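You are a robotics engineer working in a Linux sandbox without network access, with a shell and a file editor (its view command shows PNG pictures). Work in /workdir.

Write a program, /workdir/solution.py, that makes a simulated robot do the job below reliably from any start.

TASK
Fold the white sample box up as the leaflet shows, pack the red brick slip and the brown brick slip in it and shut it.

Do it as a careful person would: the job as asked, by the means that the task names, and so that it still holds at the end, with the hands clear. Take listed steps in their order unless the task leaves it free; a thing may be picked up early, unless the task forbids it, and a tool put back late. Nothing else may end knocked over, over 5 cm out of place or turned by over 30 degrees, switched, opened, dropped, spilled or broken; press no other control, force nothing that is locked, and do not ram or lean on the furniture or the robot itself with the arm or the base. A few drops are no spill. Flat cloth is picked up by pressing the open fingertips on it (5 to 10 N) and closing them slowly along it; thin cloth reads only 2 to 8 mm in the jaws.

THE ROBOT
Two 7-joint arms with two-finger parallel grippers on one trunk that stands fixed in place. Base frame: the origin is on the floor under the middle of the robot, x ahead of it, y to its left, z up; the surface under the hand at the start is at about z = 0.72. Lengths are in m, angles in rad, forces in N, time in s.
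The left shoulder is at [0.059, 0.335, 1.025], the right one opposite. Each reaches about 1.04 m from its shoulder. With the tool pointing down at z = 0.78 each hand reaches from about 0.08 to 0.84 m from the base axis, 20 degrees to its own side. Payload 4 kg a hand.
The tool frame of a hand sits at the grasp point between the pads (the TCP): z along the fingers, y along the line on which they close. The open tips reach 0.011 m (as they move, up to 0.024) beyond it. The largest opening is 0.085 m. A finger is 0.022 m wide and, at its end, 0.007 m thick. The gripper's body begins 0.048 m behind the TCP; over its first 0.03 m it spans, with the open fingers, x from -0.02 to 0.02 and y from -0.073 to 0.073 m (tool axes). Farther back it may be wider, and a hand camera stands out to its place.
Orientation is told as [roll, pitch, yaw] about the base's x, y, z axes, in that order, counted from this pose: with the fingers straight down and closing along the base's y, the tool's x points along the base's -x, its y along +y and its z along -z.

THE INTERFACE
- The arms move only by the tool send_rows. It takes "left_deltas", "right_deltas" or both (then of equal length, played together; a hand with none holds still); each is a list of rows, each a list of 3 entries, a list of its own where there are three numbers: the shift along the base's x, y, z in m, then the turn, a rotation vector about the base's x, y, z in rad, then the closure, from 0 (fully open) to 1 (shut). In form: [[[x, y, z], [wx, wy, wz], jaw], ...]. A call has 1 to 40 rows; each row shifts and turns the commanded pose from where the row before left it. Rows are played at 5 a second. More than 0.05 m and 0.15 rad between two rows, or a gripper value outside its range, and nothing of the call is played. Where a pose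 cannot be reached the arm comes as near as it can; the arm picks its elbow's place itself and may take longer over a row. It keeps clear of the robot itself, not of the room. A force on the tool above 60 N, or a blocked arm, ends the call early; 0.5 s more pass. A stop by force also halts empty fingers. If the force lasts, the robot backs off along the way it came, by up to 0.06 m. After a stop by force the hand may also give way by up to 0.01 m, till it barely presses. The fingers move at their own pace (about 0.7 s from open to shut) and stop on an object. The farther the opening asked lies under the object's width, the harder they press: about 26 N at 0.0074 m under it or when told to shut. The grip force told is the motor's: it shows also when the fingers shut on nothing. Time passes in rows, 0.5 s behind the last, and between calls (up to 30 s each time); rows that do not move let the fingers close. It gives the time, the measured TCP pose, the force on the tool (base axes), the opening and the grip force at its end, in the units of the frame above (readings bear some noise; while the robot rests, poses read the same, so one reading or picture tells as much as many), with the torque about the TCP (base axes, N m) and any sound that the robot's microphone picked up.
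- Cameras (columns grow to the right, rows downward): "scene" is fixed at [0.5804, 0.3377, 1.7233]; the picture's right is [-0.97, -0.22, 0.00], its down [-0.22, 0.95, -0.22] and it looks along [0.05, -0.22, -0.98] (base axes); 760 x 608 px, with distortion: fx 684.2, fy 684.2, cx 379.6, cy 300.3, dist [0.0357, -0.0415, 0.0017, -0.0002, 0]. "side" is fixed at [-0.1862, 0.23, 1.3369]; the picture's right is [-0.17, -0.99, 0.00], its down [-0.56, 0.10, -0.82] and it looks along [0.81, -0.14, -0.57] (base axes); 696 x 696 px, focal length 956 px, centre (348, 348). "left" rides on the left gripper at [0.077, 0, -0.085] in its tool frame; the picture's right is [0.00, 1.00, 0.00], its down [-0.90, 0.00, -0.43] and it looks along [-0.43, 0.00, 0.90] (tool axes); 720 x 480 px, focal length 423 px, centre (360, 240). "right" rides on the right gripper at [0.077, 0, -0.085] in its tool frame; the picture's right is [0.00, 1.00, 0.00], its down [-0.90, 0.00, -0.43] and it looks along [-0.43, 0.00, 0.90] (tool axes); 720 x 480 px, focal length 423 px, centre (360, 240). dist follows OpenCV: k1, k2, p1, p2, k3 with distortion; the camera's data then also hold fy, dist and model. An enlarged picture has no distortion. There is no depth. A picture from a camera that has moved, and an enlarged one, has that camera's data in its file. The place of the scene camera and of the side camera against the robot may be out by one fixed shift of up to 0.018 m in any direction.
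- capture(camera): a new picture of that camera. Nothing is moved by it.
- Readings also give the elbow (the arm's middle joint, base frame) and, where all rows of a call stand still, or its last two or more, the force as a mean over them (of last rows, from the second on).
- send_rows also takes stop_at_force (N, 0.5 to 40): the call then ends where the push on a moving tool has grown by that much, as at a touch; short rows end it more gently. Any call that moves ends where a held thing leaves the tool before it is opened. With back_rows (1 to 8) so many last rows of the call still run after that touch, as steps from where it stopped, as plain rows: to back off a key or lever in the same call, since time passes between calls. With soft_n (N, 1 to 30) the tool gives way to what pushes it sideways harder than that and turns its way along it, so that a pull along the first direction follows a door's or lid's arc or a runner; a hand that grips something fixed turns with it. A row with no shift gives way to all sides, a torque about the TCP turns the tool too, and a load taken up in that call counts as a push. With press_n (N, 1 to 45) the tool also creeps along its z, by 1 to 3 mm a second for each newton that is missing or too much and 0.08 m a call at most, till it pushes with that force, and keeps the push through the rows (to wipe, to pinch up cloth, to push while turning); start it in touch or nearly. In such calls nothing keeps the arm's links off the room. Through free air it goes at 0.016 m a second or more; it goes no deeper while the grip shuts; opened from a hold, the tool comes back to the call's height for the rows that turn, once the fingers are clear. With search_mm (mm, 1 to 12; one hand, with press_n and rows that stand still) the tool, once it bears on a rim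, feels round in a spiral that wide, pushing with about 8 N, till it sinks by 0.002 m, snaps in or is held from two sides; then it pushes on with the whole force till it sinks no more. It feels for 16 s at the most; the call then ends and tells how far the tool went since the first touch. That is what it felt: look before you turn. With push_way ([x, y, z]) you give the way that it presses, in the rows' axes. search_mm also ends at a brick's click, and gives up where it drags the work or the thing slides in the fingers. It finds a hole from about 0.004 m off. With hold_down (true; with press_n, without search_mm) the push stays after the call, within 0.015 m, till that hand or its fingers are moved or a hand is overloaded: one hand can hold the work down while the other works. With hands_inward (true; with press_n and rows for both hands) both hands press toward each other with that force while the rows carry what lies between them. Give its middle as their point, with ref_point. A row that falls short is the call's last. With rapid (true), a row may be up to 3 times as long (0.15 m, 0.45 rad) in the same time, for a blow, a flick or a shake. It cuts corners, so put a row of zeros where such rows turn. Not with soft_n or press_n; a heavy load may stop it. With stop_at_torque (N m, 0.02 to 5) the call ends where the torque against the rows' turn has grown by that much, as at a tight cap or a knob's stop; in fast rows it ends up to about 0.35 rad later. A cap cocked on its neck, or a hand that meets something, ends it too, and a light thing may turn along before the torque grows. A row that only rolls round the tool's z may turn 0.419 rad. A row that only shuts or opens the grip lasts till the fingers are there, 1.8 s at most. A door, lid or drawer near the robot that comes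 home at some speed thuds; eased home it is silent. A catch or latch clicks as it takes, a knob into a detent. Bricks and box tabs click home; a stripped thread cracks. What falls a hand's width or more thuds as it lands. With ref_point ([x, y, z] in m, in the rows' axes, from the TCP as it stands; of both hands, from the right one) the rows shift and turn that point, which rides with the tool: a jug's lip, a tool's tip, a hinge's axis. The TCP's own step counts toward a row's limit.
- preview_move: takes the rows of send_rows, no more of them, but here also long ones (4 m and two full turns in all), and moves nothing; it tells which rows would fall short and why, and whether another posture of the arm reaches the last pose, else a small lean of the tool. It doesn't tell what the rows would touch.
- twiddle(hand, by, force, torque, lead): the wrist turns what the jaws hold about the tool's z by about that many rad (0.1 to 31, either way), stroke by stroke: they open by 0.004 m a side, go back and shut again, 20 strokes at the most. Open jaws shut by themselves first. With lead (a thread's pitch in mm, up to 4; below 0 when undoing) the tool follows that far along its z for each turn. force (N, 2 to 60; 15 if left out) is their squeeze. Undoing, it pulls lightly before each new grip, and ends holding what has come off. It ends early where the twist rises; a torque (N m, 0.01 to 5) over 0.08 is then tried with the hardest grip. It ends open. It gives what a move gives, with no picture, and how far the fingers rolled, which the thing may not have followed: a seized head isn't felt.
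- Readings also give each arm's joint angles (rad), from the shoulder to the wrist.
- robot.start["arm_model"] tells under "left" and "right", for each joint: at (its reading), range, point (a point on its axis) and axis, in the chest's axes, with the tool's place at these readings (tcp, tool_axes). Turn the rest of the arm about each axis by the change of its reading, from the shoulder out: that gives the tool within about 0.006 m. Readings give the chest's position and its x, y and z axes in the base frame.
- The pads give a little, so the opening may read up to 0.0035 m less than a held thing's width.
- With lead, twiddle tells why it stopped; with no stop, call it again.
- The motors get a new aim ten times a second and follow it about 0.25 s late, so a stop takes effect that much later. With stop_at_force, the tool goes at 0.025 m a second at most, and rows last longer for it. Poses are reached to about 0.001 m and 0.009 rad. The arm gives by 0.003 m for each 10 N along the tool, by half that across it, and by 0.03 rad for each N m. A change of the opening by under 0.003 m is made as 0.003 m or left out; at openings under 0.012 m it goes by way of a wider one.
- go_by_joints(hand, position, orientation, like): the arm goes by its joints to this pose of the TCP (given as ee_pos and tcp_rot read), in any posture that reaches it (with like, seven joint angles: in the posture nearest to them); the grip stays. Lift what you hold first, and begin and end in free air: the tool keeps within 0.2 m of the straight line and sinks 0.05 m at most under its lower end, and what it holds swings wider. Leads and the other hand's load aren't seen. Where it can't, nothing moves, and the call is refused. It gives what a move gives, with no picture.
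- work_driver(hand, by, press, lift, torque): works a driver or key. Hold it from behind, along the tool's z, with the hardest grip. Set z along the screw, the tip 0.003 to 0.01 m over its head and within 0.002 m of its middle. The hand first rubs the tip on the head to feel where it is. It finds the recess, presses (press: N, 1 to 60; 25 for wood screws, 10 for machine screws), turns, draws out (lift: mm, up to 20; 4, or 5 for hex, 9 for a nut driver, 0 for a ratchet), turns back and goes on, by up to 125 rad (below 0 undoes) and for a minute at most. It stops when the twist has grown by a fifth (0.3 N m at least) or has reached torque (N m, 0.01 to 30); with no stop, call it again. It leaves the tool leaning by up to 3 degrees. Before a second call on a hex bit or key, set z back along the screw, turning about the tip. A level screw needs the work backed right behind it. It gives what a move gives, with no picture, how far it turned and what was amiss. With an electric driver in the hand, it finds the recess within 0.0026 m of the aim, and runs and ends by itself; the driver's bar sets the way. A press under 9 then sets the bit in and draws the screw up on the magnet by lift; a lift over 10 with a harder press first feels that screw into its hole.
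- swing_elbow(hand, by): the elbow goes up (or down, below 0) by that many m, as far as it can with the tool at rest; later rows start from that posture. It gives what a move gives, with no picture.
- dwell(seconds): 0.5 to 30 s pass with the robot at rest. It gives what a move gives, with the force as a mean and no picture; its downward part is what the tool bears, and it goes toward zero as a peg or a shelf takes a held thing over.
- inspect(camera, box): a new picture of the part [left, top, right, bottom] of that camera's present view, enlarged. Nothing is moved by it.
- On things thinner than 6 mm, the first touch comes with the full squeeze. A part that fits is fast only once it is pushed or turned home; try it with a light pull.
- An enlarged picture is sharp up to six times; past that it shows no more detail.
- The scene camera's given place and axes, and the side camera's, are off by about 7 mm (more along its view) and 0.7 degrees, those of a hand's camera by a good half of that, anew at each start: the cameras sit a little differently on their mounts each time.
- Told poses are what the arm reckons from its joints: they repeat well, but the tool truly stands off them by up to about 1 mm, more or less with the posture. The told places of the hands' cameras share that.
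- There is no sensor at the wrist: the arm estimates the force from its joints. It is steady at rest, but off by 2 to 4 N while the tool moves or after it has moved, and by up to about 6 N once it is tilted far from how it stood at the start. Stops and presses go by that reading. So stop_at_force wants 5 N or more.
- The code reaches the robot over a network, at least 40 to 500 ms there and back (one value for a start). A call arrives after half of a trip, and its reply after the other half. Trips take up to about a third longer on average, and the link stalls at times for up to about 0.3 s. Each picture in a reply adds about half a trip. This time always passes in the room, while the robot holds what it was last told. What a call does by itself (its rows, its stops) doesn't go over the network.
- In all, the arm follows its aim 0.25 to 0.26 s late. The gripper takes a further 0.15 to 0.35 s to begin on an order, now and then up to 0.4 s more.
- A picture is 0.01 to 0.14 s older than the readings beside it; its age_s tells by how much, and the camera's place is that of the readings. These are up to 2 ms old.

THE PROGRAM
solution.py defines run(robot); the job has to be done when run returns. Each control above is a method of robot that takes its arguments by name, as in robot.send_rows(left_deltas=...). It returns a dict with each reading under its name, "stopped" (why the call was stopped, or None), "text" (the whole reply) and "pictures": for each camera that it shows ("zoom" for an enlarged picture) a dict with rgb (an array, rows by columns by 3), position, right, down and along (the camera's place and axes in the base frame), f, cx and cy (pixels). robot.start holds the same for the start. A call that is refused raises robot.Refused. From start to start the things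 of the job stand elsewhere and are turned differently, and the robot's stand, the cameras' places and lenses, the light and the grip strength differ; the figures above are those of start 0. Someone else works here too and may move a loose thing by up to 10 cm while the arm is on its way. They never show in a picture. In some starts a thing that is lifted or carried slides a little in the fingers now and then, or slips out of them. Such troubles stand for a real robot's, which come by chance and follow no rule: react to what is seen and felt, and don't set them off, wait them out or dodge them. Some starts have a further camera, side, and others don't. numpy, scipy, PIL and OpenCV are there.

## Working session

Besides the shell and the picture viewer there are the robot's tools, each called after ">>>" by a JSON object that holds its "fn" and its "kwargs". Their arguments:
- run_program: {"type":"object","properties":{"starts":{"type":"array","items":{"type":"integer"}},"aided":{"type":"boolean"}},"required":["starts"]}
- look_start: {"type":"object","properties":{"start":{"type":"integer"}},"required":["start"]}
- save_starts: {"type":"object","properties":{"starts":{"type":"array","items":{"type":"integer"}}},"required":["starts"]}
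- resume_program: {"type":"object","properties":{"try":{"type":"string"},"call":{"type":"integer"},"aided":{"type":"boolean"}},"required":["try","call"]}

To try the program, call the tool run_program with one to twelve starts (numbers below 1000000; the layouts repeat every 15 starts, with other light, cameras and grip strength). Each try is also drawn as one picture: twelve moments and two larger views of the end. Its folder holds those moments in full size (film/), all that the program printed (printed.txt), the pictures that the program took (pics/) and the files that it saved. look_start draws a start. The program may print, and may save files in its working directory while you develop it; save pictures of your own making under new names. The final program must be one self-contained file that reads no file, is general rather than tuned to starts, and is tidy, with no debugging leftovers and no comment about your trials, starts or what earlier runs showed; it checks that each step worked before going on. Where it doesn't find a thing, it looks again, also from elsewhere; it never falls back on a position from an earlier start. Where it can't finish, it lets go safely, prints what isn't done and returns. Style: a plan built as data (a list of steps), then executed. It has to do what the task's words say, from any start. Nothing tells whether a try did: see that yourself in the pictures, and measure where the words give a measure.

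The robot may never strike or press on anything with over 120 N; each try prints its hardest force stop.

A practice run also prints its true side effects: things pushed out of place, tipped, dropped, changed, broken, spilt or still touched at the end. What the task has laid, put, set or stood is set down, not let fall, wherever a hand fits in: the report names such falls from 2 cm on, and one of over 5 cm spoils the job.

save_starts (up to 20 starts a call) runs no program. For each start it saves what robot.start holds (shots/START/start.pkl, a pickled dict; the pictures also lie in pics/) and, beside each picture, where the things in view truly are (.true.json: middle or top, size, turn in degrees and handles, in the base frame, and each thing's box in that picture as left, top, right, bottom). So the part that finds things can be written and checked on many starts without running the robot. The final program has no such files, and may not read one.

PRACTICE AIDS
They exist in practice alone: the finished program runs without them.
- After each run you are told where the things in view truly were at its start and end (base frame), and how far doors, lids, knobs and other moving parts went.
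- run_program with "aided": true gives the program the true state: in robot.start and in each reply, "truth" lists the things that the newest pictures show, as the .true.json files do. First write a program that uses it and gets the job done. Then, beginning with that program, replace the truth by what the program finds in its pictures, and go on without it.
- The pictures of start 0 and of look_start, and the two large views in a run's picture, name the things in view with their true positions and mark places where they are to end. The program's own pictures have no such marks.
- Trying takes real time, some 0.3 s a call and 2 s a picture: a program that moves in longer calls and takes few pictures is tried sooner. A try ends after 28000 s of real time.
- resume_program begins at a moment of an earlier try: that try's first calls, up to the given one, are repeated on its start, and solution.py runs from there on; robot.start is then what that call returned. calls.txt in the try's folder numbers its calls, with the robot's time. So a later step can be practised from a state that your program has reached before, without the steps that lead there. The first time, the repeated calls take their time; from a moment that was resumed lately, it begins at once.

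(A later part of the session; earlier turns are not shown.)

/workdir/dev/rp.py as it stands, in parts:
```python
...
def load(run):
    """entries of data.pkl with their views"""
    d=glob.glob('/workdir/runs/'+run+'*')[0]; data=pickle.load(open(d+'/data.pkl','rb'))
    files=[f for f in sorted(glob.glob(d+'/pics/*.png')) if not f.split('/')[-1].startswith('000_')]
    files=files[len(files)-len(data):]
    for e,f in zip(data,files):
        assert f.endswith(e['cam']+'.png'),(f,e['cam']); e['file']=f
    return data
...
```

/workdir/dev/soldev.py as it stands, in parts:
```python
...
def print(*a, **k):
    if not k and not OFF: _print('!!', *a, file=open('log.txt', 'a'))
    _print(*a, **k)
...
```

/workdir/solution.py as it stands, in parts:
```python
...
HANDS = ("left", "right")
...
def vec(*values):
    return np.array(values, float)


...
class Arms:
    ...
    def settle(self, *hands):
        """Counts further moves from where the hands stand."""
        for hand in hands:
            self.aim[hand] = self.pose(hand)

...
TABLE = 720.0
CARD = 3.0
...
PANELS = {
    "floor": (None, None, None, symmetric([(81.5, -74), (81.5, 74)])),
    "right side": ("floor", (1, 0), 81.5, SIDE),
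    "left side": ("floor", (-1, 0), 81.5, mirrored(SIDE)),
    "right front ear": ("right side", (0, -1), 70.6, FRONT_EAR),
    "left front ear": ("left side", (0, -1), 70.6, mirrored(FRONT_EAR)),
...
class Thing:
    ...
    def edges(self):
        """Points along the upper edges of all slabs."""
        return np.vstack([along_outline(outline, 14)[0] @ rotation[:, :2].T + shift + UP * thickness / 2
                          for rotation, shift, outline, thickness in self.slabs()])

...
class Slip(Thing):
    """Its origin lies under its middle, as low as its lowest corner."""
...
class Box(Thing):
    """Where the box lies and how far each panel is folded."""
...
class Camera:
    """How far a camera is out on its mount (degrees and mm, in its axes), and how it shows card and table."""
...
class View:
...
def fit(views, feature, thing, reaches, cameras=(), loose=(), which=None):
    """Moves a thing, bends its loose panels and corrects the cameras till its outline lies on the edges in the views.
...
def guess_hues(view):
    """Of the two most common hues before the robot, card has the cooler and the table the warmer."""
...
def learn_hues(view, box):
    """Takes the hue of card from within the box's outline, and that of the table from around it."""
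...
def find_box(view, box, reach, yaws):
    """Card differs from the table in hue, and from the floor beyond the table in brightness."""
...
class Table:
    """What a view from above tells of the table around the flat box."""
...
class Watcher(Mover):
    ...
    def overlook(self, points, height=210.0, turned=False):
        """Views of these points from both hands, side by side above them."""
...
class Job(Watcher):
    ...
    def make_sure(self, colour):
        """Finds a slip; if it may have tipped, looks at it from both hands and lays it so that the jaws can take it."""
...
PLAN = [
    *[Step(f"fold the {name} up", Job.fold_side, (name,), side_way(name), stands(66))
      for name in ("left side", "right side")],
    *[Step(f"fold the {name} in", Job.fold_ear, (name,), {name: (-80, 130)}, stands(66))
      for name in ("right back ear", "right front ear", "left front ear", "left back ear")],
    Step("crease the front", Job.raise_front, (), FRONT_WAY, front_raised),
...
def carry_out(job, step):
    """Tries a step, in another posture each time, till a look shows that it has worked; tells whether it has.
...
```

View /workdir/runs/099_start6016/film.png

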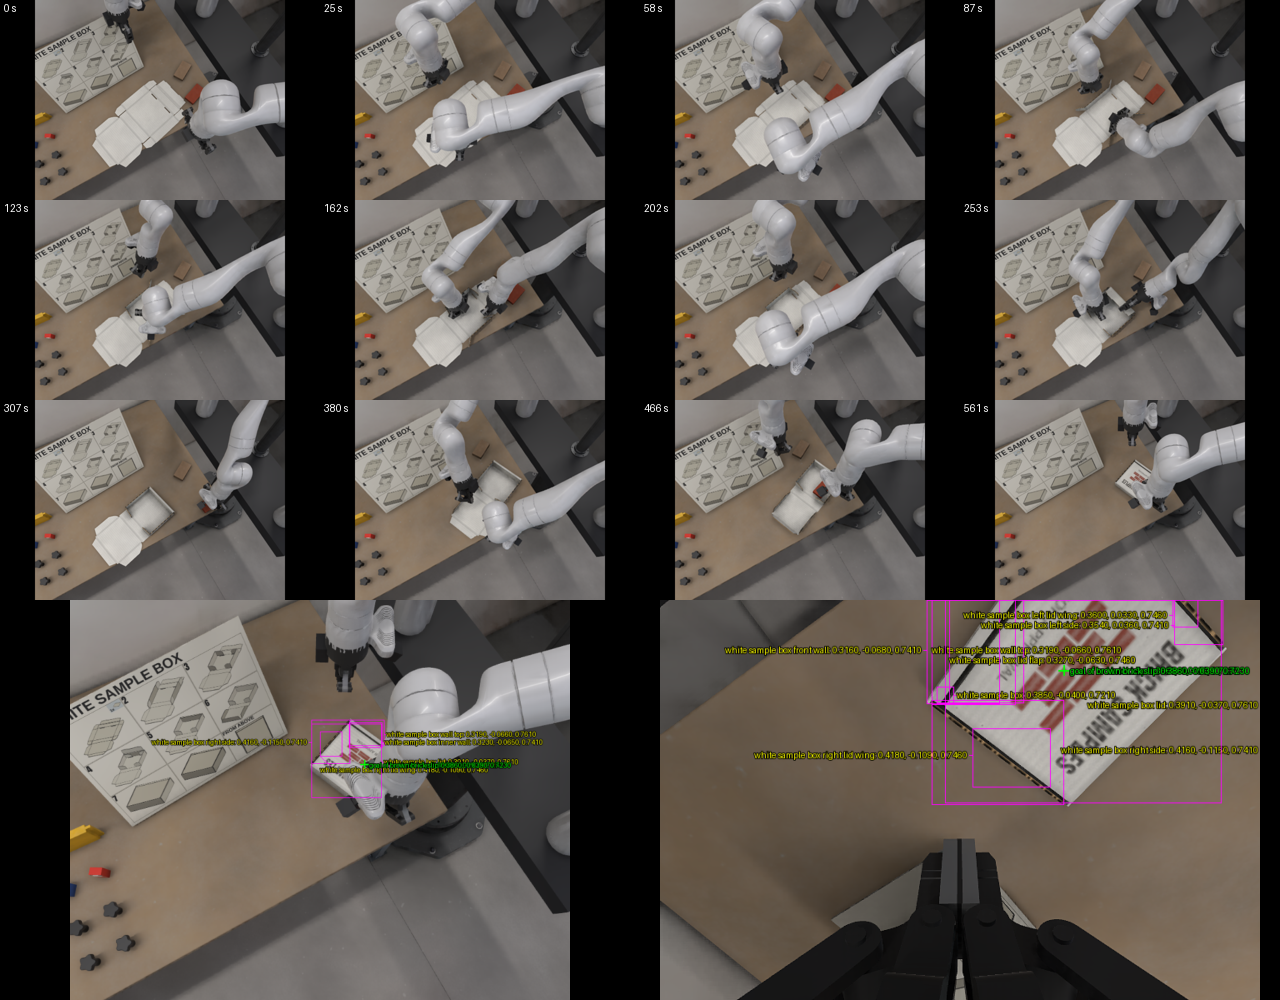

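```bash
cd /workdir; ls runs/099_start6016/pics | grep png | tail -32 | tr '\n' ' '; cat runs/099_start6016/printed.txt
```

```text
196_right.png 199_left.png 200_right.png 210_left.png 211_right.png 213_left.png 214_right.png 225_left.png 226_right.png 228_right.png 233_right.png 234_scene.png 238_left.png 239_right.png 241_right.png 246_left.png 247_right.png 249_right.png 254_right.png 255_scene.png 260_left.png 261_right.png 263_left.png 264_right.png 267_left.png 268_right.png 277_left.png 278_right.png 281_left.png 282_right.png 296_left.png 297_right.png The box is packed and shut.
```

```bash
cd /workdir; head -30 dev/rp.py dev/e3.py dev/e6.py dev/e10.py dev/e11.py dev/e12.py dev/e9.py | cut -c1-260; sed -n 196,204p runs/098_start6016/calls.txt; sed -n 222,232p runs/098_start6016/calls.txt; cat runs/098_start6016/pics/005_scene.json | cut -c1-600
```

```text
==> dev/rp.py <==
import sys,glob,json,pickle,re; sys.path.insert(0,'/workdir')
import numpy as np,cv2,solution as S
def pic(f):
    j=json.load(open(f[:-4]+'.json')); j['rgb']=cv2.imread(f)[...,::-1]; return j
def load(run):
    """entries of data.pkl with their views"""
    d=glob.glob('/workdir/runs/'+run+'*')[0]; data=pickle.load(open(d+'/data.pkl','rb'))
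    files=[f for f in sorted(glob.glob(d+'/pics/*.png')) if not f.split('/')[-1].startswith('000_')]
    files=files[len(files)-len(data):]
    for e,f in zip(data,files):
        assert f.endswith(e['cam']+'.png'),(f,e['cam']); e['file']=f
    return data
def view(e):
    c=S.Camera((.4,4)); c.error,c.hues=e['errors'][e['cam']]; return S.View(c,pic(e['file']),e['balls'])
def draw(v,f,things,feature=None):
    im=cv2.imread(f); im=cv2.resize(im,None,fx=1.5,fy=1.5)
    for t,col in zip(things,((0,255,0),(0,0,255),(255,0,0))):
        for p in S.Outline(v,t).pixels: cv2.circle(im,tuple(np.int32(p*1.5+.75)),2,col,-1)
    return im

==> dev/e3.py <==
def run(robot):
    J = Dev(robot); A = J.arms
    def show(t):
        print(t, '%.1f' % A.reply['time_s'], *['%s %s j%s e%s dev%s' % (h[0], r1(A.pose(h)[:6]), r0(np.degrees(A.reply[h + '_joint angles'])), r0(1000 * vec(*A.reply[h + '_elbow'])), r0(1000 * vec(*A.reply[h + '_elbow']) - posture(h, A.pose(h))[0][-1])) for h 
    def swing(h, by):
        try: A.reply = J.robot.swing_elbow(hand=h, by=by); show('swing %s %.2f' % (h, by))
        except robot.Refused as e: print('refused', e)
    show('start')
    swing('right', 0.1); swing('right', 0.1)
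    J.box = Box(vec(587, 51, TABLE), -97)
    J.travel({'left': vec(414, 200, 930, 0, 0, 0, 0), 'right': vec(414, -52, 930, 0, 0, 0, 0)}); show('over')
    swing('right', -0.06); swing('right', 0.1); swing('left', 0.1); swing('left', 0.1)
    J.travel({'left': vec(414, 200, 930, 0, 0, 0, 0), 'right': vec(490, -330, 1010, 0, 0, 0, 0)}); show('wait')
    swing('right', 0.1)

==> dev/e6.py <==
def run(robot):
    J = Dev(robot); J.pic = 80; A = J.arms; h = 'right'; box = J.box
    A.aim[h][6] = 0; A.settle(h); A.aim['left'][6] = 0; A.settle('left')
    print(r1(A.aim['left']), r1(A.aim['right']))
    sts = stances([box.way(-a, b) for a in (14, 22, 30) for b in (0, 8, 16)], np.arange(0, 360, 15)) + np.r_[box.at(-58, -67, 42), 0, 0, 0, 0]
    balls, ease = posture('left', sts); room = room_between(balls, posture('right', A.aim['right'][None])[0])
    i = np.argmax(np.minimum(room, 25) + np.minimum(ease, 10) - np.linalg.norm(sts[:, 3:5], axis=1) / 3 - abs(sts[:, 5] + 60) / 30)
    st = sts[i]; print(r1(st), room[i], ease[i]); p = placed(st, box.at(-58, -67, 64))
    if room[i] < 5: return
    A.move({'left': [shifted(A.aim['left'], 65 * UP), placed(st, box.at(-70, 20, 68)), p]})
    for z in (48, 42, 36, 30, 25):
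        A.move({'left': [placed(st, box.at(-58, -67, z))] * 3}, step=4)
        J.dbg('w=%.1f' % A.width(h), 'left')
    A.move({'left': [p, shifted(p, box.way(-20, 40, 30))]}, step=10)
    J.dbg('off', 'left')
    A.move({h: [gapped(A.aim[h], 40)] * 5 + [shifted(gapped(A.aim[h], 40), 70 * UP)]}, step=10)
    J.dbg('open', h)

==> dev/e10.py <==
def run(robot):
    J = Dev(robot); J.at = (0, 0, 40); J.pic = 110; A = J.arms; h = 'left'; b = J.box
    p = A.pose(h)
    for x, y in ((-20, -50), (-60, -30)):
        q = placed(p, b.at(x, y, 42)); A.move({h: [q]}, step=10)
        for f in (15, 35):
            A.move({h: [J.pushing(h, shifted(q, -4 * UP), -f * UP)] * 4}, step=5); J.dbg('press', h)
        A.move({h: [q]}, step=10)
    for z in (48, 56, 70):
        A.move({h: [placed(p, b.at(-60, -30, z))]}, step=5); J.dbg('up', h)

==> dev/e11.py <==
def park(job):
    job.make_sure("red"); g = Slip(job.box.at(10, -152), job.box.yaw); job.carry("red", g, 66); job.slips["red"] = g
def nudge(job):
    s = job.slips["red"]; shift = job.box.way(0, -117 - job.box.local(s.origin)[1])
    job.slide(s.origin + 20 * UP, shift, 14); job.slips["red"] = s.moved(*shift[:2])
def run(robot):
    J = Dev(robot); LID_ZONES[:] = [(700, -700, 700)]
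    plan = PLAN[:8] + [Step("park", park, (), {}, lambda job: True), Step("nudge", nudge, (), {}, lambda job: True)] + PLAN[8:]
    print('left:', [s[0] for s in execute(J, plan)][:1])

==> dev/e12.py <==
import numpy as np
def show(tag, r, robot):
    c = robot.capture(camera="scene")
    t = {x['name'].replace('white sample box ', ''): x for x in c.get('truth') or []}
    print(tag, r['right_ee_pos'], r['right_tcp_rot'], r['right_contact_force'], r['right_width'], 'L', r['left_ee_pos'], r['left_contact_force'],
          {k: t[k]['now'] for k in ('wall top', 'inner wall', 'front wall') if k in t}, t.get('white sample box', {}).get('centre'), t.get('white sample box', {}).get('yaw'),
          [l for l in r['text'].split('\n') if 'heard' in l])
def run(robot):
    show('start', robot.start, robot)
    robot.capture(camera="right"); robot.capture(camera="left")

==> dev/e9.py <==
def run(robot):
    J = Dev(robot); J.pic = 150; J.slow = True; J.GUIDE = -63
    J.box.angles.update({k: 90 for k in PANELS if k not in ('floor', 'back wall', 'lid')})
    J.at = (0, 0, 40); J.pic = 110
    J.shut_lid()
    J.robot.dwell(seconds=5); J.dbg('end', 'left')
196 436.2 s send_rows
197 437.9 s send_rows
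198 441.6 s send_rows
199 441.8 s capture
200 442.0 s capture
201 446.0 s send_rows
202 449.3 s send_rows
203 452.7 s send_rows
204 454.1 s swing_elbow
222 482.4 s send_rows
223 485.7 s send_rows
224 485.9 s capture
225 486.1 s capture
226 490.4 s send_rows
227 490.6 s capture
228 492.0 s send_rows
229 496.9 s send_rows
230 497.1 s capture
231 497.3 s capture
232 501.6 s send_rows
{"position": [0.6623, 0.257, 1.6636], "right": [-0.8813, 0.4726, 0.0], "down": [0.4493, 0.8378, -0.3101], "along": [-0.1466, -0.2733, -0.9507], "f": 660.2, "cx": 379.6, "cy": 300.3, "fy": 660.3, "dist": [0.0357, -0.0415, 0.0017, -0.0002, 0], "model": "radial", "age_s": 0.068}
```

```bash
cd /workdir; cat dev/final_099.py > solution.py; cat >> solution.py <<'E'


def run(robot):
    import json
    job = Job(robot)
    job.cameras = {name: Camera((0.4, 4) if name in HANDS else (0.7, 14)) for name in ("scene", "side", "left", "right")}
    f = "/workdir/runs/098_start6016/pics/005_scene"
    try:
        pic = json.load(open(f + ".json")); pic["rgb"] = cv2.imread(f + ".png")[..., ::-1]
    except Exception as e:
        print("no file", e); pic = None
    for h in HANDS: job.arms.aim[h][6] = 0
    job.arms.settle(*HANDS)
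    job.box = Box(vec(389, -38, TABLE), -68)
    job.box.angles.update({k: 89 for k in PANELS if k not in ("floor", "back wall", "lid")}); job.box.angles["lid flap"] = 55
    job.goal = job.box
    if pic:
        v = View(job.cameras["scene"], pic); guess_hues(v); t = Box(vec(573, 22, TABLE), -76)
        _, r = find_box(v, t, 50, range(-6, 7, 3)); learn_hues(v, r); v.camera.error[3:] += v.mount[0] @ (t.origin - r.origin)
        job.table = Table(v, t)
    job.slips = {"red": Slip(vec(384, -5, TABLE + CARD), -160)}
    job.doubtful = {"brown"}
    views = job.overlook(job.box.edges()[::8])
    for view in views: learn_hues(view, job.box)
    box, good, bad = fit(views, faces, job.box, (12, 6, 4, 3), {view.camera: None for view in views})
    print(good, bad, box.origin, box.yaw); job.box = box
    job.make_sure("brown"); s = job.slips["brown"]; print("brown", s.origin, s.yaw, s.angles, job.doubtful)
    for step in PLAN[-4:-2]:
        print(step.words, carry_out(job, step))
E
python3 -c "import solution"
```

```text
(no output)
```

>>> {"fn": "resume_program", "kwargs": {"try": "098_start6016", "call": 225}}

```text
start 6016: the program ran to its end; ended at 529 s after 24 calls; force stops 0; side effects: none; picture: runs/100_start6016/film.png
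truly, at the start (base frame, m): white sample box middle [0.573, 0.022, 0.721], turned -76.0 degrees; red brick slip middle [0.345, 0.044, 0.73], turned -160.0 degrees; white sample box inside top [0.574, 0.022, 0.723], turned -76.0 degrees; brown brick slip middle [0.336, -0.087, 0.73], turned -149.0 degrees; leaflet middle [0.707, -0.273, 0.853], turned -174.0 degrees; white sample box left side middle [0.548, 0.12, 0.721], turned to 0.0 degrees (shut 90.0, open 0.0); white sample box right front ear middle [0.505, -0.099, 0.721], turned to 0.0 degrees (shut 90.0, open 0.0); white sample box left front ear middle [0.456, 0.097, 0.721], turned to 0.0 degrees (shut 90.0, open 0.0); white sample box left back ear middle [0.638, 0.142, 0.721], turned to 0.0 degrees (shut 90.0, open 0.0); white sample box right side middle [0.597, -0.076, 0.721], turned to 0.0 degrees (shut 90.0, open 0.0); white sample box front wall middle [0.482, -0.001, 0.721], turned to -0.0 degrees (shut 90.0, open 0.0); white sample box wall top middle [0.459, -0.007, 0.721], turned to 0.0 degrees (shut 90.0, open 0.0); white sample box inner wall middle [0.438, -0.012, 0.721], turned to 0.0 degrees (shut 90.0, open 0.0); white sample box right back ear middle [0.687, -0.053, 0.721], turned to 0.0 degrees (shut 90.0, open 0.0); white sample box back wall middle [0.663, 0.045, 0.721], turned to -0.0 degrees (shut 90.0, open 0.0); white sample box left lid wing middle [0.729, 0.156, 0.721], turned to 0.0 degrees (shut 90.0, open 0.0)
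truly, at the end (base frame, m): white sample box middle [0.389, -0.038, 0.721], turned -67.0 degrees; red brick slip middle [0.383, -0.002, 0.733], turned -158.0 degrees; white sample box inside top [0.391, -0.037, 0.723], turned -67.0 degrees; brown brick slip middle [0.411, -0.063, 0.733], turned -156.0 degrees; white sample box left back ear middle [0.433, 0.045, 0.741], turned to 86.9 degrees (shut 90.0, open 0.0); white sample box left side middle [0.358, 0.038, 0.741], turned to 89.5 degrees (shut 90.0, open 0.0); white sample box right back ear middle [0.481, -0.064, 0.741], turned to 79.9 degrees (shut 90.0, open 0.0); white sample box right side middle [0.421, -0.113, 0.741], turned to 89.5 degrees (shut 90.0, open 0.0); white sample box left lid wing middle [0.53, 0.105, 0.736], turned to 89.9 degrees (shut 90.0, open 0.0); white sample box right lid wing middle [0.589, -0.037, 0.736], turned to 90.9 degrees (shut 90.0, open 0.0); white sample box left front ear middle [0.302, -0.012, 0.741], turned to 89.5 degrees (shut 90.0, open 0.0); leaflet middle [0.707, -0.273, 0.853], turned -174.0 degrees; white sample box back wall middle [0.476, -0.002, 0.721], turned to 0.0 degrees (shut 90.0, open 0.0); white sample box wall top middle [0.324, -0.065, 0.761], turned to 88.8 degrees (shut 90.0, open 0.0); white sample box inner wall middle [0.327, -0.064, 0.741], turned to 90.2 degrees (shut 90.0, open 0.0); white sample box front wall middle [0.321, -0.066, 0.741], turned to 89.2 degrees (shut 90.0, open 0.0)
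truly, parts that move: white sample box left side turns from 90 (shut) to 0 (open) degrees: 0 at the start, 0 to 160.9 on the way, 89.5 at the end; white sample box right front ear turns from 90 (shut) to 0 (open) degrees: 0 at the start, -78.7 to 150 on the way, 89.5 at the end; white sample box left front ear turns from 90 (shut) to 0 (open) degrees: 0 at the start, -77 to 153.5 on the way, 89.5 at the end; white sample box left back ear turns from 90 (shut) to 0 (open) degrees: 0 at the start, -77 to 162.3 on the way, 86.9 at the end; white sample box right side turns from 90 (shut) to 0 (open) degrees: 0 at the start, 0 to 161.2 on the way, 89.5 at the end; white sample box front wall turns from 90 (shut) to 0 (open) degrees: -0 at the start, -0.2 to 90.8 on the way, 89.2 at the end; white sample box wall top turns from 90 (shut) to 0 (open) degrees: 0 at the start, 0 to 93.6 on the way, 88.8 at the end; white sample box inner wall turns from 90 (shut) to 0 (open) degrees: 0 at the start, 0 to 124.5 on the way, 90.2 at the end
332 46 [391.34494877 -38.95651548 720.        ] -66.90346686797426
brown [ 384.66632857 -332.29662145  720.        ] 32.152602650517224 {'pitch': 0, 'roll': 0} set()
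pack the brown slip True
leave the red slip in the box True
```

```bash
cd /workdir; cp dev/final_099.py solution.py; ls runs | grep -c start7[0-9][0-9][0-9]
```

```text
0
```

>>> {"fn": "run_program", "kwargs": {"starts": [7000,7016,7032,7048,7064,7080,7096,7112,7128,7144]}}

```text
start 7000: the program ran to its end; ended at 531 s after 259 calls; force stops 0; side effects: none; picture: runs/101_start7000/film.png
truly, at the start (base frame, m): white sample box middle [0.546, 0.098, 0.721], turned -67.0 degrees; red brick slip middle [0.396, -0.067, 0.73], turned 7.0 degrees; white sample box inside top [0.548, 0.099, 0.723], turned -67.0 degrees; brown brick slip middle [0.563, -0.154, 0.73], turned 163.0 degrees; white sample box left side middle [0.506, 0.191, 0.721], turned to 0.0 degrees (shut 90.0, open 0.0); white sample box left back ear middle [0.592, 0.227, 0.721], turned to 0.0 degrees (shut 90.0, open 0.0); white sample box left front ear middle [0.419, 0.153, 0.721], turned to 0.0 degrees (shut 90.0, open 0.0); white sample box front wall middle [0.46, 0.061, 0.721], turned to -0.0 degrees (shut 90.0, open 0.0); white sample box back wall middle [0.632, 0.135, 0.721], turned to -0.0 degrees (shut 90.0, open 0.0); white sample box left lid wing middle [0.68, 0.255, 0.721], turned to 0.0 degrees (shut 90.0, open 0.0); white sample box wall top middle [0.439, 0.052, 0.721], turned to 0.0 degrees (shut 90.0, open 0.0); white sample box inner wall middle [0.418, 0.043, 0.721], turned to 0.0 degrees (shut 90.0, open 0.0); white sample box right front ear middle [0.499, -0.032, 0.721], turned to 0.0 degrees (shut 90.0, open 0.0); white sample box lid middle [0.714, 0.17, 0.721], turned to 0.0 degrees (shut 90.0, open 0.0); white sample box right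 side middle [0.586, 0.005, 0.721], turned to 0.0 degrees (shut 90.0, open 0.0); white sample box right back ear middle [0.671, 0.042, 0.721], turned to 0.0 degrees (shut 90.0, open 0.0)
truly, at the end (base frame, m): white sample box middle [0.41, 0.033, 0.721], turned -58.0 degrees; red brick slip middle [0.397, 0.069, 0.733], turned 32.0 degrees; white sample box inside top [0.412, 0.034, 0.723], turned -58.0 degrees; brown brick slip middle [0.434, 0.011, 0.733], turned -148.0 degrees; white sample box right lid wing middle [0.454, -0.029, 0.746], turned to 91.2 degrees (shut 90.0, open 0.0); white sample box right side middle [0.453, -0.036, 0.741], turned to 89.3 degrees (shut 90.0, open 0.0); white sample box left back ear middle [0.44, 0.121, 0.741], turned to 89.2 degrees (shut 90.0, open 0.0); white sample box right back ear middle [0.502, 0.02, 0.741], turned to 89.2 degrees (shut 90.0, open 0.0); white sample box lid middle [0.416, 0.037, 0.76], turned to 93.4 degrees (shut 90.0, open 0.0); white sample box back wall middle [0.474, 0.073, 0.741], turned to 86.7 degrees (shut 90.0, open 0.0); white sample box left lid wing middle [0.374, 0.102, 0.746], turned to 89.7 degrees (shut 90.0, open 0.0); white sample box left side middle [0.367, 0.103, 0.741], turned to 89.3 degrees (shut 90.0, open 0.0); white sample box right front ear middle [0.38, -0.053, 0.741], turned to 89.5 degrees (shut 90.0, open 0.0); white sample box wall top middle [0.35, -0.004, 0.761], turned to 86.3 degrees (shut 90.0, open 0.0); white sample box lid flap middle [0.357, 0.001, 0.745], turned to 85.9 degrees (shut 90.0, open 0.0); white sample box inner wall middle [0.353, -0.002, 0.742], turned to 92.6 degrees (shut 90.0, open 0.0)
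truly, parts that move: white sample box left side turns from 90 (shut) to 0 (open) degrees: 0 at the start, 0 to 160.8 on the way, 89.3 at the end; white sample box left back ear turns from 90 (shut) to 0 (open) degrees: 0 at the start, -73.6 to 162.2 on the way, 89.2 at the end; white sample box left front ear turns from 90 (shut) to 0 (open) degrees: 0 at the start, -73.5 to 155.5 on the way, 89.5 at the end; white sample box front wall turns from 90 (shut) to 0 (open) degrees: -0 at the start, -0.1 to 91.2 on the way, 89.2 at the end; white sample box back wall turns from 90 (shut) to 0 (open) degrees: -0 at the start, -0.8 to 90.6 on the way, 86.7 at the end; white sample box left lid wing turns from 90 (shut) to 0 (open) degrees: 0 at the start, 0 to 172 on the way, 89.7 at the end; white sample box wall top turns from 90 (shut) to 0 (open) degrees: 0 at the start, 0 to 89.8 on the way, 86.3 at the end; white sample box inner wall turns from 90 (shut) to 0 (open) degrees: 0 at the start, 0 to 124.6 on the way, 92.6 at the end
The box is packed and shut.

start 7016: the program ran to its end; ended at 667 s after 279 calls; force stops 0; side effects: none; picture: runs/101_start7016/film.png
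truly, at the start (base frame, m): white sample box middle [0.591, 0.161, 0.721], turned -72.0 degrees; red brick slip middle [0.413, 0.035, 0.73], turned -106.0 degrees; white sample box inside top [0.592, 0.161, 0.723], turned -72.0 degrees; brown brick slip middle [0.522, -0.185, 0.73], turned -135.0 degrees; white sample box left side middle [0.559, 0.257, 0.721], turned to 0.0 degrees (shut 90.0, open 0.0); white sample box left back ear middle [0.647, 0.286, 0.721], turned to 0.0 degrees (shut 90.0, open 0.0); white sample box left front ear middle [0.469, 0.227, 0.721], turned to 0.0 degrees (shut 90.0, open 0.0); white sample box back wall middle [0.68, 0.191, 0.721], turned to -0.0 degrees (shut 90.0, open 0.0); white sample box front wall middle [0.502, 0.131, 0.721], turned to -0.0 degrees (shut 90.0, open 0.0); white sample box wall top middle [0.48, 0.124, 0.721], turned to 0.0 degrees (shut 90.0, open 0.0); white sample box left lid wing middle [0.737, 0.306, 0.721], turned to 0.0 degrees (shut 90.0, open 0.0); white sample box inner wall middle [0.459, 0.117, 0.721], turned to 0.0 degrees (shut 90.0, open 0.0); white sample box lid middle [0.764, 0.219, 0.721], turned to 0.0 degrees (shut 90.0, open 0.0); white sample box right side middle [0.623, 0.065, 0.721], turned to 0.0 degrees (shut 90.0, open 0.0); white sample box right back ear middle [0.711, 0.095, 0.721], turned to 0.0 degrees (shut 90.0, open 0.0); white sample box right front ear middle [0.533, 0.035, 0.721], turned to 0.0 degrees (shut 90.0, open 0.0)
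truly, at the end (base frame, m): white sample box middle [0.422, 0.046, 0.721], turned -59.0 degrees; red brick slip middle [0.412, 0.076, 0.733], turned -150.0 degrees; white sample box inside top [0.423, 0.047, 0.723], turned -59.0 degrees; brown brick slip middle [0.442, 0.023, 0.733], turned -148.0 degrees; white sample box right lid wing middle [0.465, -0.018, 0.746], turned to 92.4 degrees (shut 90.0, open 0.0); white sample box right side middle [0.463, -0.025, 0.741], turned to 89.2 degrees (shut 90.0, open 0.0); white sample box left back ear middle [0.452, 0.133, 0.741], turned to 89.2 degrees (shut 90.0, open 0.0); white sample box right back ear middle [0.513, 0.031, 0.741], turned to 89.2 degrees (shut 90.0, open 0.0); white sample box lid middle [0.428, 0.049, 0.761], turned to 92.9 degrees (shut 90.0, open 0.0); white sample box left lid wing middle [0.386, 0.114, 0.746], turned to 90.6 degrees (shut 90.0, open 0.0); white sample box back wall middle [0.486, 0.084, 0.741], turned to 86.7 degrees (shut 90.0, open 0.0); white sample box left side middle [0.38, 0.116, 0.741], turned to 89.2 degrees (shut 90.0, open 0.0); white sample box right front ear middle [0.39, -0.04, 0.741], turned to 89.5 degrees (shut 90.0, open 0.0); white sample box wall top middle [0.361, 0.009, 0.761], turned to 87.3 degrees (shut 90.0, open 0.0); white sample box lid flap middle [0.368, 0.014, 0.746], turned to 86.2 degrees (shut 90.0, open 0.0); white sample box inner wall middle [0.364, 0.011, 0.742], turned to 91.7 degrees (shut 90.0, open 0.0)
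truly, parts that move: white sample box left side turns from 90 (shut) to 0 (open) degrees: 0 at the start, 0 to 160.9 on the way, 89.2 at the end; white sample box left back ear turns from 90 (shut) to 0 (open) degrees: 0 at the start, -77 to 164.9 on the way, 89.2 at the end; white sample box left front ear turns from 90 (shut) to 0 (open) degrees: 0 at the start, -77 to 153.2 on the way, 89.5 at the end; white sample box back wall turns from 90 (shut) to 0 (open) degrees: -0 at the start, -0.7 to 90.7 on the way, 86.7 at the end; white sample box front wall turns from 90 (shut) to 0 (open) degrees: -0 at the start, -0.1 to 90.8 on the way, 89.2 at the end; white sample box wall top turns from 90 (shut) to 0 (open) degrees: 0 at the start, 0 to 90.2 on the way, 87.3 at the end; white sample box left lid wing turns from 90 (shut) to 0 (open) degrees: 0 at the start, 0 to 172 on the way, 90.6 at the end; white sample box inner wall turns from 90 (shut) to 0 (open) degrees: 0 at the start, 0 to 128.9 on the way, 91.7 at the end
The box is packed and shut.

start 7032: the program ran to its end; ended at 628 s after 286 calls; force stops 0; side effects: none; picture: runs/101_start7032/film.png
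truly, at the start (base frame, m): white sample box middle [0.619, 0.152, 0.721], turned -42.0 degrees; red brick slip middle [0.398, -0.061, 0.73], turned 126.0 degrees; white sample box inside top [0.62, 0.153, 0.723], turned -42.0 degrees; brown brick slip middle [0.542, -0.137, 0.73], turned -84.0 degrees; white sample box right front ear middle [0.632, 0.014, 0.721], turned to 0.0 degrees (shut 90.0, open 0.0); white sample box inner wall middle [0.527, 0.048, 0.721], turned to 0.0 degrees (shut 90.0, open 0.0); white sample box left back ear middle [0.605, 0.288, 0.721], turned to 0.0 degrees (shut 90.0, open 0.0); white sample box left side middle [0.543, 0.219, 0.721], turned to 0.0 degrees (shut 90.0, open 0.0); white sample box wall top middle [0.542, 0.065, 0.721], turned to 0.0 degrees (shut 90.0, open 0.0); leaflet middle [0.824, -0.151, 0.853], turned -122.0 degrees; white sample box front wall middle [0.557, 0.082, 0.721], turned to -0.0 degrees (shut 90.0, open 0.0); white sample box left lid wing middle [0.673, 0.351, 0.721], turned to 0.0 degrees (shut 90.0, open 0.0); white sample box left front ear middle [0.481, 0.148, 0.721], turned to 0.0 degrees (shut 90.0, open 0.0); white sample box back wall middle [0.681, 0.222, 0.721], turned to -0.0 degrees (shut 90.0, open 0.0); white sample box right side middle [0.695, 0.085, 0.721], turned to 0.0 degrees (shut 90.0, open 0.0); white sample box lid middle [0.74, 0.288, 0.721], turned to 0.0 degrees (shut 90.0, open 0.0)
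truly, at the end (base frame, m): white sample box middle [0.466, -0.02, 0.721], turned -39.0 degrees; red brick slip middle [0.442, 0.005, 0.733], turned 52.0 degrees; white sample box inside top [0.467, -0.019, 0.723], turned -39.0 degrees; brown brick slip middle [0.493, -0.033, 0.733], turned -128.0 degrees; white sample box wall top middle [0.421, -0.076, 0.761], turned to 89.9 degrees (shut 90.0, open 0.0); white sample box lid flap middle [0.426, -0.069, 0.744], turned to 85.6 degrees (shut 90.0, open 0.0); white sample box front wall middle [0.419, -0.079, 0.741], turned to 89.2 degrees (shut 90.0, open 0.0); white sample box inner wall middle [0.424, -0.073, 0.741], turned to 89.1 degrees (shut 90.0, open 0.0); white sample box left front ear middle [0.377, -0.04, 0.741], turned to 89.5 degrees (shut 90.0, open 0.0); white sample box lid middle [0.47, -0.015, 0.76], turned to 93.7 degrees (shut 90.0, open 0.0); white sample box right front ear middle [0.466, -0.112, 0.741], turned to 89.5 degrees (shut 90.0, open 0.0); white sample box left back ear middle [0.464, 0.072, 0.741], turned to 89.2 degrees (shut 90.0, open 0.0); white sample box left lid wing middle [0.408, 0.031, 0.745], turned to 89.9 degrees (shut 90.0, open 0.0); white sample box left side middle [0.402, 0.031, 0.741], turned to 89.6 degrees (shut 90.0, open 0.0); white sample box back wall middle [0.513, 0.038, 0.741], turned to 86.8 degrees (shut 90.0, open 0.0); white sample box right lid wing middle [0.528, -0.064, 0.745], turned to 92.7 degrees (shut 90.0, open 0.0)
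truly, parts that move: white sample box right front ear turns from 90 (shut) to 0 (open) degrees: 0 at the start, -72 to 149.6 on the way, 89.5 at the end; white sample box inner wall turns from 90 (shut) to 0 (open) degrees: 0 at the start, 0 to 125.3 on the way, 89.1 at the end; white sample box left back ear turns from 90 (shut) to 0 (open) degrees: 0 at the start, -55.1 to 167.6 on the way, 89.2 at the end; white sample box left side turns from 90 (shut) to 0 (open) degrees: 0 at the start, 0 to 155.1 on the way, 89.6 at the end; white sample box wall top turns from 90 (shut) to 0 (open) degrees: 0 at the start, 0 to 94.5 on the way, 89.9 at the end; white sample box front wall turns from 90 (shut) to 0 (open) degrees: -0 at the start, -0.1 to 90.8 on the way, 89.2 at the end; white sample box left lid wing turns from 90 (shut) to 0 (open) degrees: 0 at the start, 0 to 172 on the way, 89.9 at the end; white sample box left front ear turns from 90 (shut) to 0 (open) degrees: 0 at the start, -55.2 to 159.4 on the way, 89.5 at the end
The box is packed and shut.

start 7048: the program ran to its end; ended at 542 s after 260 calls; force stops 0; side effects: none; picture: runs/101_start7048/film.png
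truly, at the start (base frame, m): white sample box middle [0.587, 0.051, 0.721], turned -97.0 degrees; red brick slip middle [0.362, 0.084, 0.73], turned -149.0 degrees; white sample box inside top [0.589, 0.051, 0.723], turned -97.0 degrees; brown brick slip middle [0.397, -0.133, 0.73], turned -75.0 degrees; white sample box right side middle [0.574, -0.05, 0.721], turned to 0.0 degrees (shut 90.0, open 0.0); white sample box right front ear middle [0.48, -0.037, 0.721], turned to 0.0 degrees (shut 90.0, open 0.0); leaflet middle [0.73, -0.286, 0.853], turned -164.0 degrees; white sample box right back ear middle [0.666, -0.061, 0.721], turned to 0.0 degrees (shut 90.0, open 0.0); white sample box left front ear middle [0.506, 0.163, 0.721], turned to 0.0 degrees (shut 90.0, open 0.0); white sample box front wall middle [0.494, 0.063, 0.721], turned to -0.0 degrees (shut 90.0, open 0.0); white sample box wall top middle [0.471, 0.066, 0.721], turned to 0.0 degrees (shut 90.0, open 0.0); white sample box inner wall middle [0.449, 0.069, 0.721], turned to 0.0 degrees (shut 90.0, open 0.0); white sample box left side middle [0.6, 0.151, 0.721], turned to 0.0 degrees (shut 90.0, open 0.0); white sample box right lid wing middle [0.758, -0.064, 0.721], turned to 0.0 degrees (shut 90.0, open 0.0); white sample box back wall middle [0.68, 0.039, 0.721], turned to -0.0 degrees (shut 90.0, open 0.0); white sample box lid middle [0.768, 0.027, 0.721], turned to 0.0 degrees (shut 90.0, open 0.0)
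truly, at the end (base frame, m): white sample box middle [0.407, 0.073, 0.721], turned -89.0 degrees; red brick slip middle [0.415, 0.108, 0.733], turned 2.0 degrees; white sample box inside top [0.408, 0.073, 0.723], turned -89.0 degrees; brown brick slip middle [0.414, 0.045, 0.733], turned -2.0 degrees; white sample box right lid wing middle [0.411, -0.003, 0.743], turned to 90.4 degrees (shut 90.0, open 0.0); white sample box right side middle [0.408, -0.008, 0.741], turned to 89.2 degrees (shut 90.0, open 0.0); white sample box left lid wing middle [0.409, 0.15, 0.743], turned to 90.1 degrees (shut 90.0, open 0.0); white sample box left side middle [0.406, 0.155, 0.741], turned to 89.2 degrees (shut 90.0, open 0.0); white sample box left back ear middle [0.477, 0.134, 0.741], turned to 89.5 degrees (shut 90.0, open 0.0); white sample box lid middle [0.412, 0.073, 0.758], turned to 92.1 degrees (shut 90.0, open 0.0); white sample box right back ear middle [0.478, 0.015, 0.741], turned to 89.5 degrees (shut 90.0, open 0.0); white sample box right front ear middle [0.337, 0.015, 0.741], turned to 89.5 degrees (shut 90.0, open 0.0); white sample box wall top middle [0.336, 0.072, 0.761], turned to 88.5 degrees (shut 90.0, open 0.0); white sample box left front ear middle [0.335, 0.13, 0.741], turned to 89.5 degrees (shut 90.0, open 0.0); white sample box back wall middle [0.481, 0.074, 0.741], turned to 90.0 degrees (shut 90.0, open 0.0); white sample box inner wall middle [0.339, 0.072, 0.742], turned to 90.5 degrees (shut 90.0, open 0.0)
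truly, parts that move: white sample box right side turns from 90 (shut) to 0 (open) degrees: 0 at the start, 0 to 161 on the way, 89.2 at the end; white sample box right front ear turns from 90 (shut) to 0 (open) degrees: 0 at the start, -77.2 to 152.8 on the way, 89.5 at the end; white sample box right back ear turns from 90 (shut) to 0 (open) degrees: 0 at the start, -77.2 to 155.9 on the way, 89.5 at the end; white sample box left front ear turns from 90 (shut) to 0 (open) degrees: 0 at the start, -78.9 to 154.2 on the way, 89.5 at the end; white sample box front wall turns from 90 (shut) to 0 (open) degrees: -0 at the start, -0.1 to 90.8 on the way, 89.2 at the end; white sample box wall top turns from 90 (shut) to 0 (open) degrees: 0 at the start, 0 to 91.7 on the way, 88.5 at the end; white sample box inner wall turns from 90 (shut) to 0 (open) degrees: 0 at the start, 0 to 124.9 on the way, 90.5 at the end; white sample box left side turns from 90 (shut) to 0 (open) degrees: 0 at the start, 0 to 161.2 on the way, 89.2 at the end
The box is packed and shut.

start 7064: the program ran to its end; ended at 689 s after 307 calls; force stops 0; side effects: none; picture: runs/101_start7064/film.png
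truly, at the start (base frame, m): white sample box middle [0.623, 0.17, 0.721], turned -52.0 degrees; red brick slip middle [0.441, 0.029, 0.73], turned -149.0 degrees; white sample box inside top [0.625, 0.171, 0.723], turned -52.0 degrees; brown brick slip middle [0.747, -0.057, 0.73], turned 30.0 degrees; white sample box left side middle [0.561, 0.25, 0.721], turned to 0.0 degrees (shut 90.0, open 0.0); white sample box left back ear middle [0.635, 0.306, 0.721], turned to 0.0 degrees (shut 90.0, open 0.0); white sample box left front ear middle [0.486, 0.191, 0.721], turned to 0.0 degrees (shut 90.0, open 0.0); white sample box left lid wing middle [0.713, 0.356, 0.721], turned to 0.0 degrees (shut 90.0, open 0.0); white sample box back wall middle [0.697, 0.227, 0.721], turned to -0.0 degrees (shut 90.0, open 0.0); white sample box inner wall middle [0.513, 0.084, 0.721], turned to 0.0 degrees (shut 90.0, open 0.0); white sample box wall top middle [0.531, 0.098, 0.721], turned to 0.0 degrees (shut 90.0, open 0.0); white sample box right front ear middle [0.61, 0.032, 0.721], turned to 0.0 degrees (shut 90.0, open 0.0); white sample box front wall middle [0.549, 0.112, 0.721], turned to -0.0 degrees (shut 90.0, open 0.0); white sample box lid middle [0.767, 0.282, 0.721], turned to 0.0 degrees (shut 90.0, open 0.0); white sample box right side middle [0.685, 0.09, 0.721], turned to 0.0 degrees (shut 90.0, open 0.0); white sample box lid flap middle [0.834, 0.333, 0.721], turned to 0.0 degrees (shut 90.0, open 0.0)
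truly, at the end (base frame, m): white sample box middle [0.498, 0.016, 0.721], turned -41.0 degrees; red brick slip middle [0.477, 0.042, 0.733], turned -132.0 degrees; white sample box inside top [0.499, 0.017, 0.723], turned -41.0 degrees; brown brick slip middle [0.523, 0.001, 0.733], turned 48.0 degrees; white sample box wall top middle [0.451, -0.038, 0.761], turned to 88.6 degrees (shut 90.0, open 0.0); white sample box lid flap middle [0.456, -0.031, 0.744], turned to 85.7 degrees (shut 90.0, open 0.0); white sample box front wall middle [0.449, -0.04, 0.741], turned to 89.2 degrees (shut 90.0, open 0.0); white sample box inner wall middle [0.453, -0.035, 0.741], turned to 90.4 degrees (shut 90.0, open 0.0); white sample box left front ear middle [0.408, 0.001, 0.741], turned to 89.5 degrees (shut 90.0, open 0.0); white sample box lid middle [0.502, 0.021, 0.76], turned to 93.5 degrees (shut 90.0, open 0.0); white sample box right front ear middle [0.494, -0.075, 0.741], turned to 89.5 degrees (shut 90.0, open 0.0); white sample box left back ear middle [0.5, 0.108, 0.741], turned to 89.2 degrees (shut 90.0, open 0.0); white sample box left lid wing middle [0.443, 0.07, 0.745], turned to 90.5 degrees (shut 90.0, open 0.0); white sample box left side middle [0.436, 0.07, 0.741], turned to 89.4 degrees (shut 90.0, open 0.0); white sample box right lid wing middle [0.558, -0.031, 0.745], turned to 93.0 degrees (shut 90.0, open 0.0); white sample box back wall middle [0.547, 0.072, 0.741], turned to 86.8 degrees (shut 90.0, open 0.0)
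truly, parts that move: white sample box left side turns from 90 (shut) to 0 (open) degrees: 0 at the start, 0 to 160.7 on the way, 89.4 at the end; white sample box left back ear turns from 90 (shut) to 0 (open) degrees: 0 at the start, -75.6 to 162.8 on the way, 89.2 at the end; white sample box left front ear turns from 90 (shut) to 0 (open) degrees: 0 at the start, -75.7 to 156.3 on the way, 89.5 at the end; white sample box left lid wing turns from 90 (shut) to 0 (open) degrees: 0 at the start, 0 to 172 on the way, 90.5 at the end; white sample box back wall turns from 90 (shut) to 0 (open) degrees: -0 at the start, -0.8 to 90.6 on the way, 86.8 at the end; white sample box inner wall turns from 90 (shut) to 0 (open) degrees: 0 at the start, 0 to 130.6 on the way, 90.4 at the end; white sample box wall top turns from 90 (shut) to 0 (open) degrees: 0 at the start, 0 to 92.9 on the way, 88.6 at the end; white sample box right front ear turns from 90 (shut) to 0 (open) degrees: 0 at the start, -75.5 to 149 on the way, 89.5 at the end
The box is packed and shut.

start 7080: the program ran to its end; ended at 512 s after 260 calls; force stops 0; side effects: none; picture: runs/101_start7080/film.png
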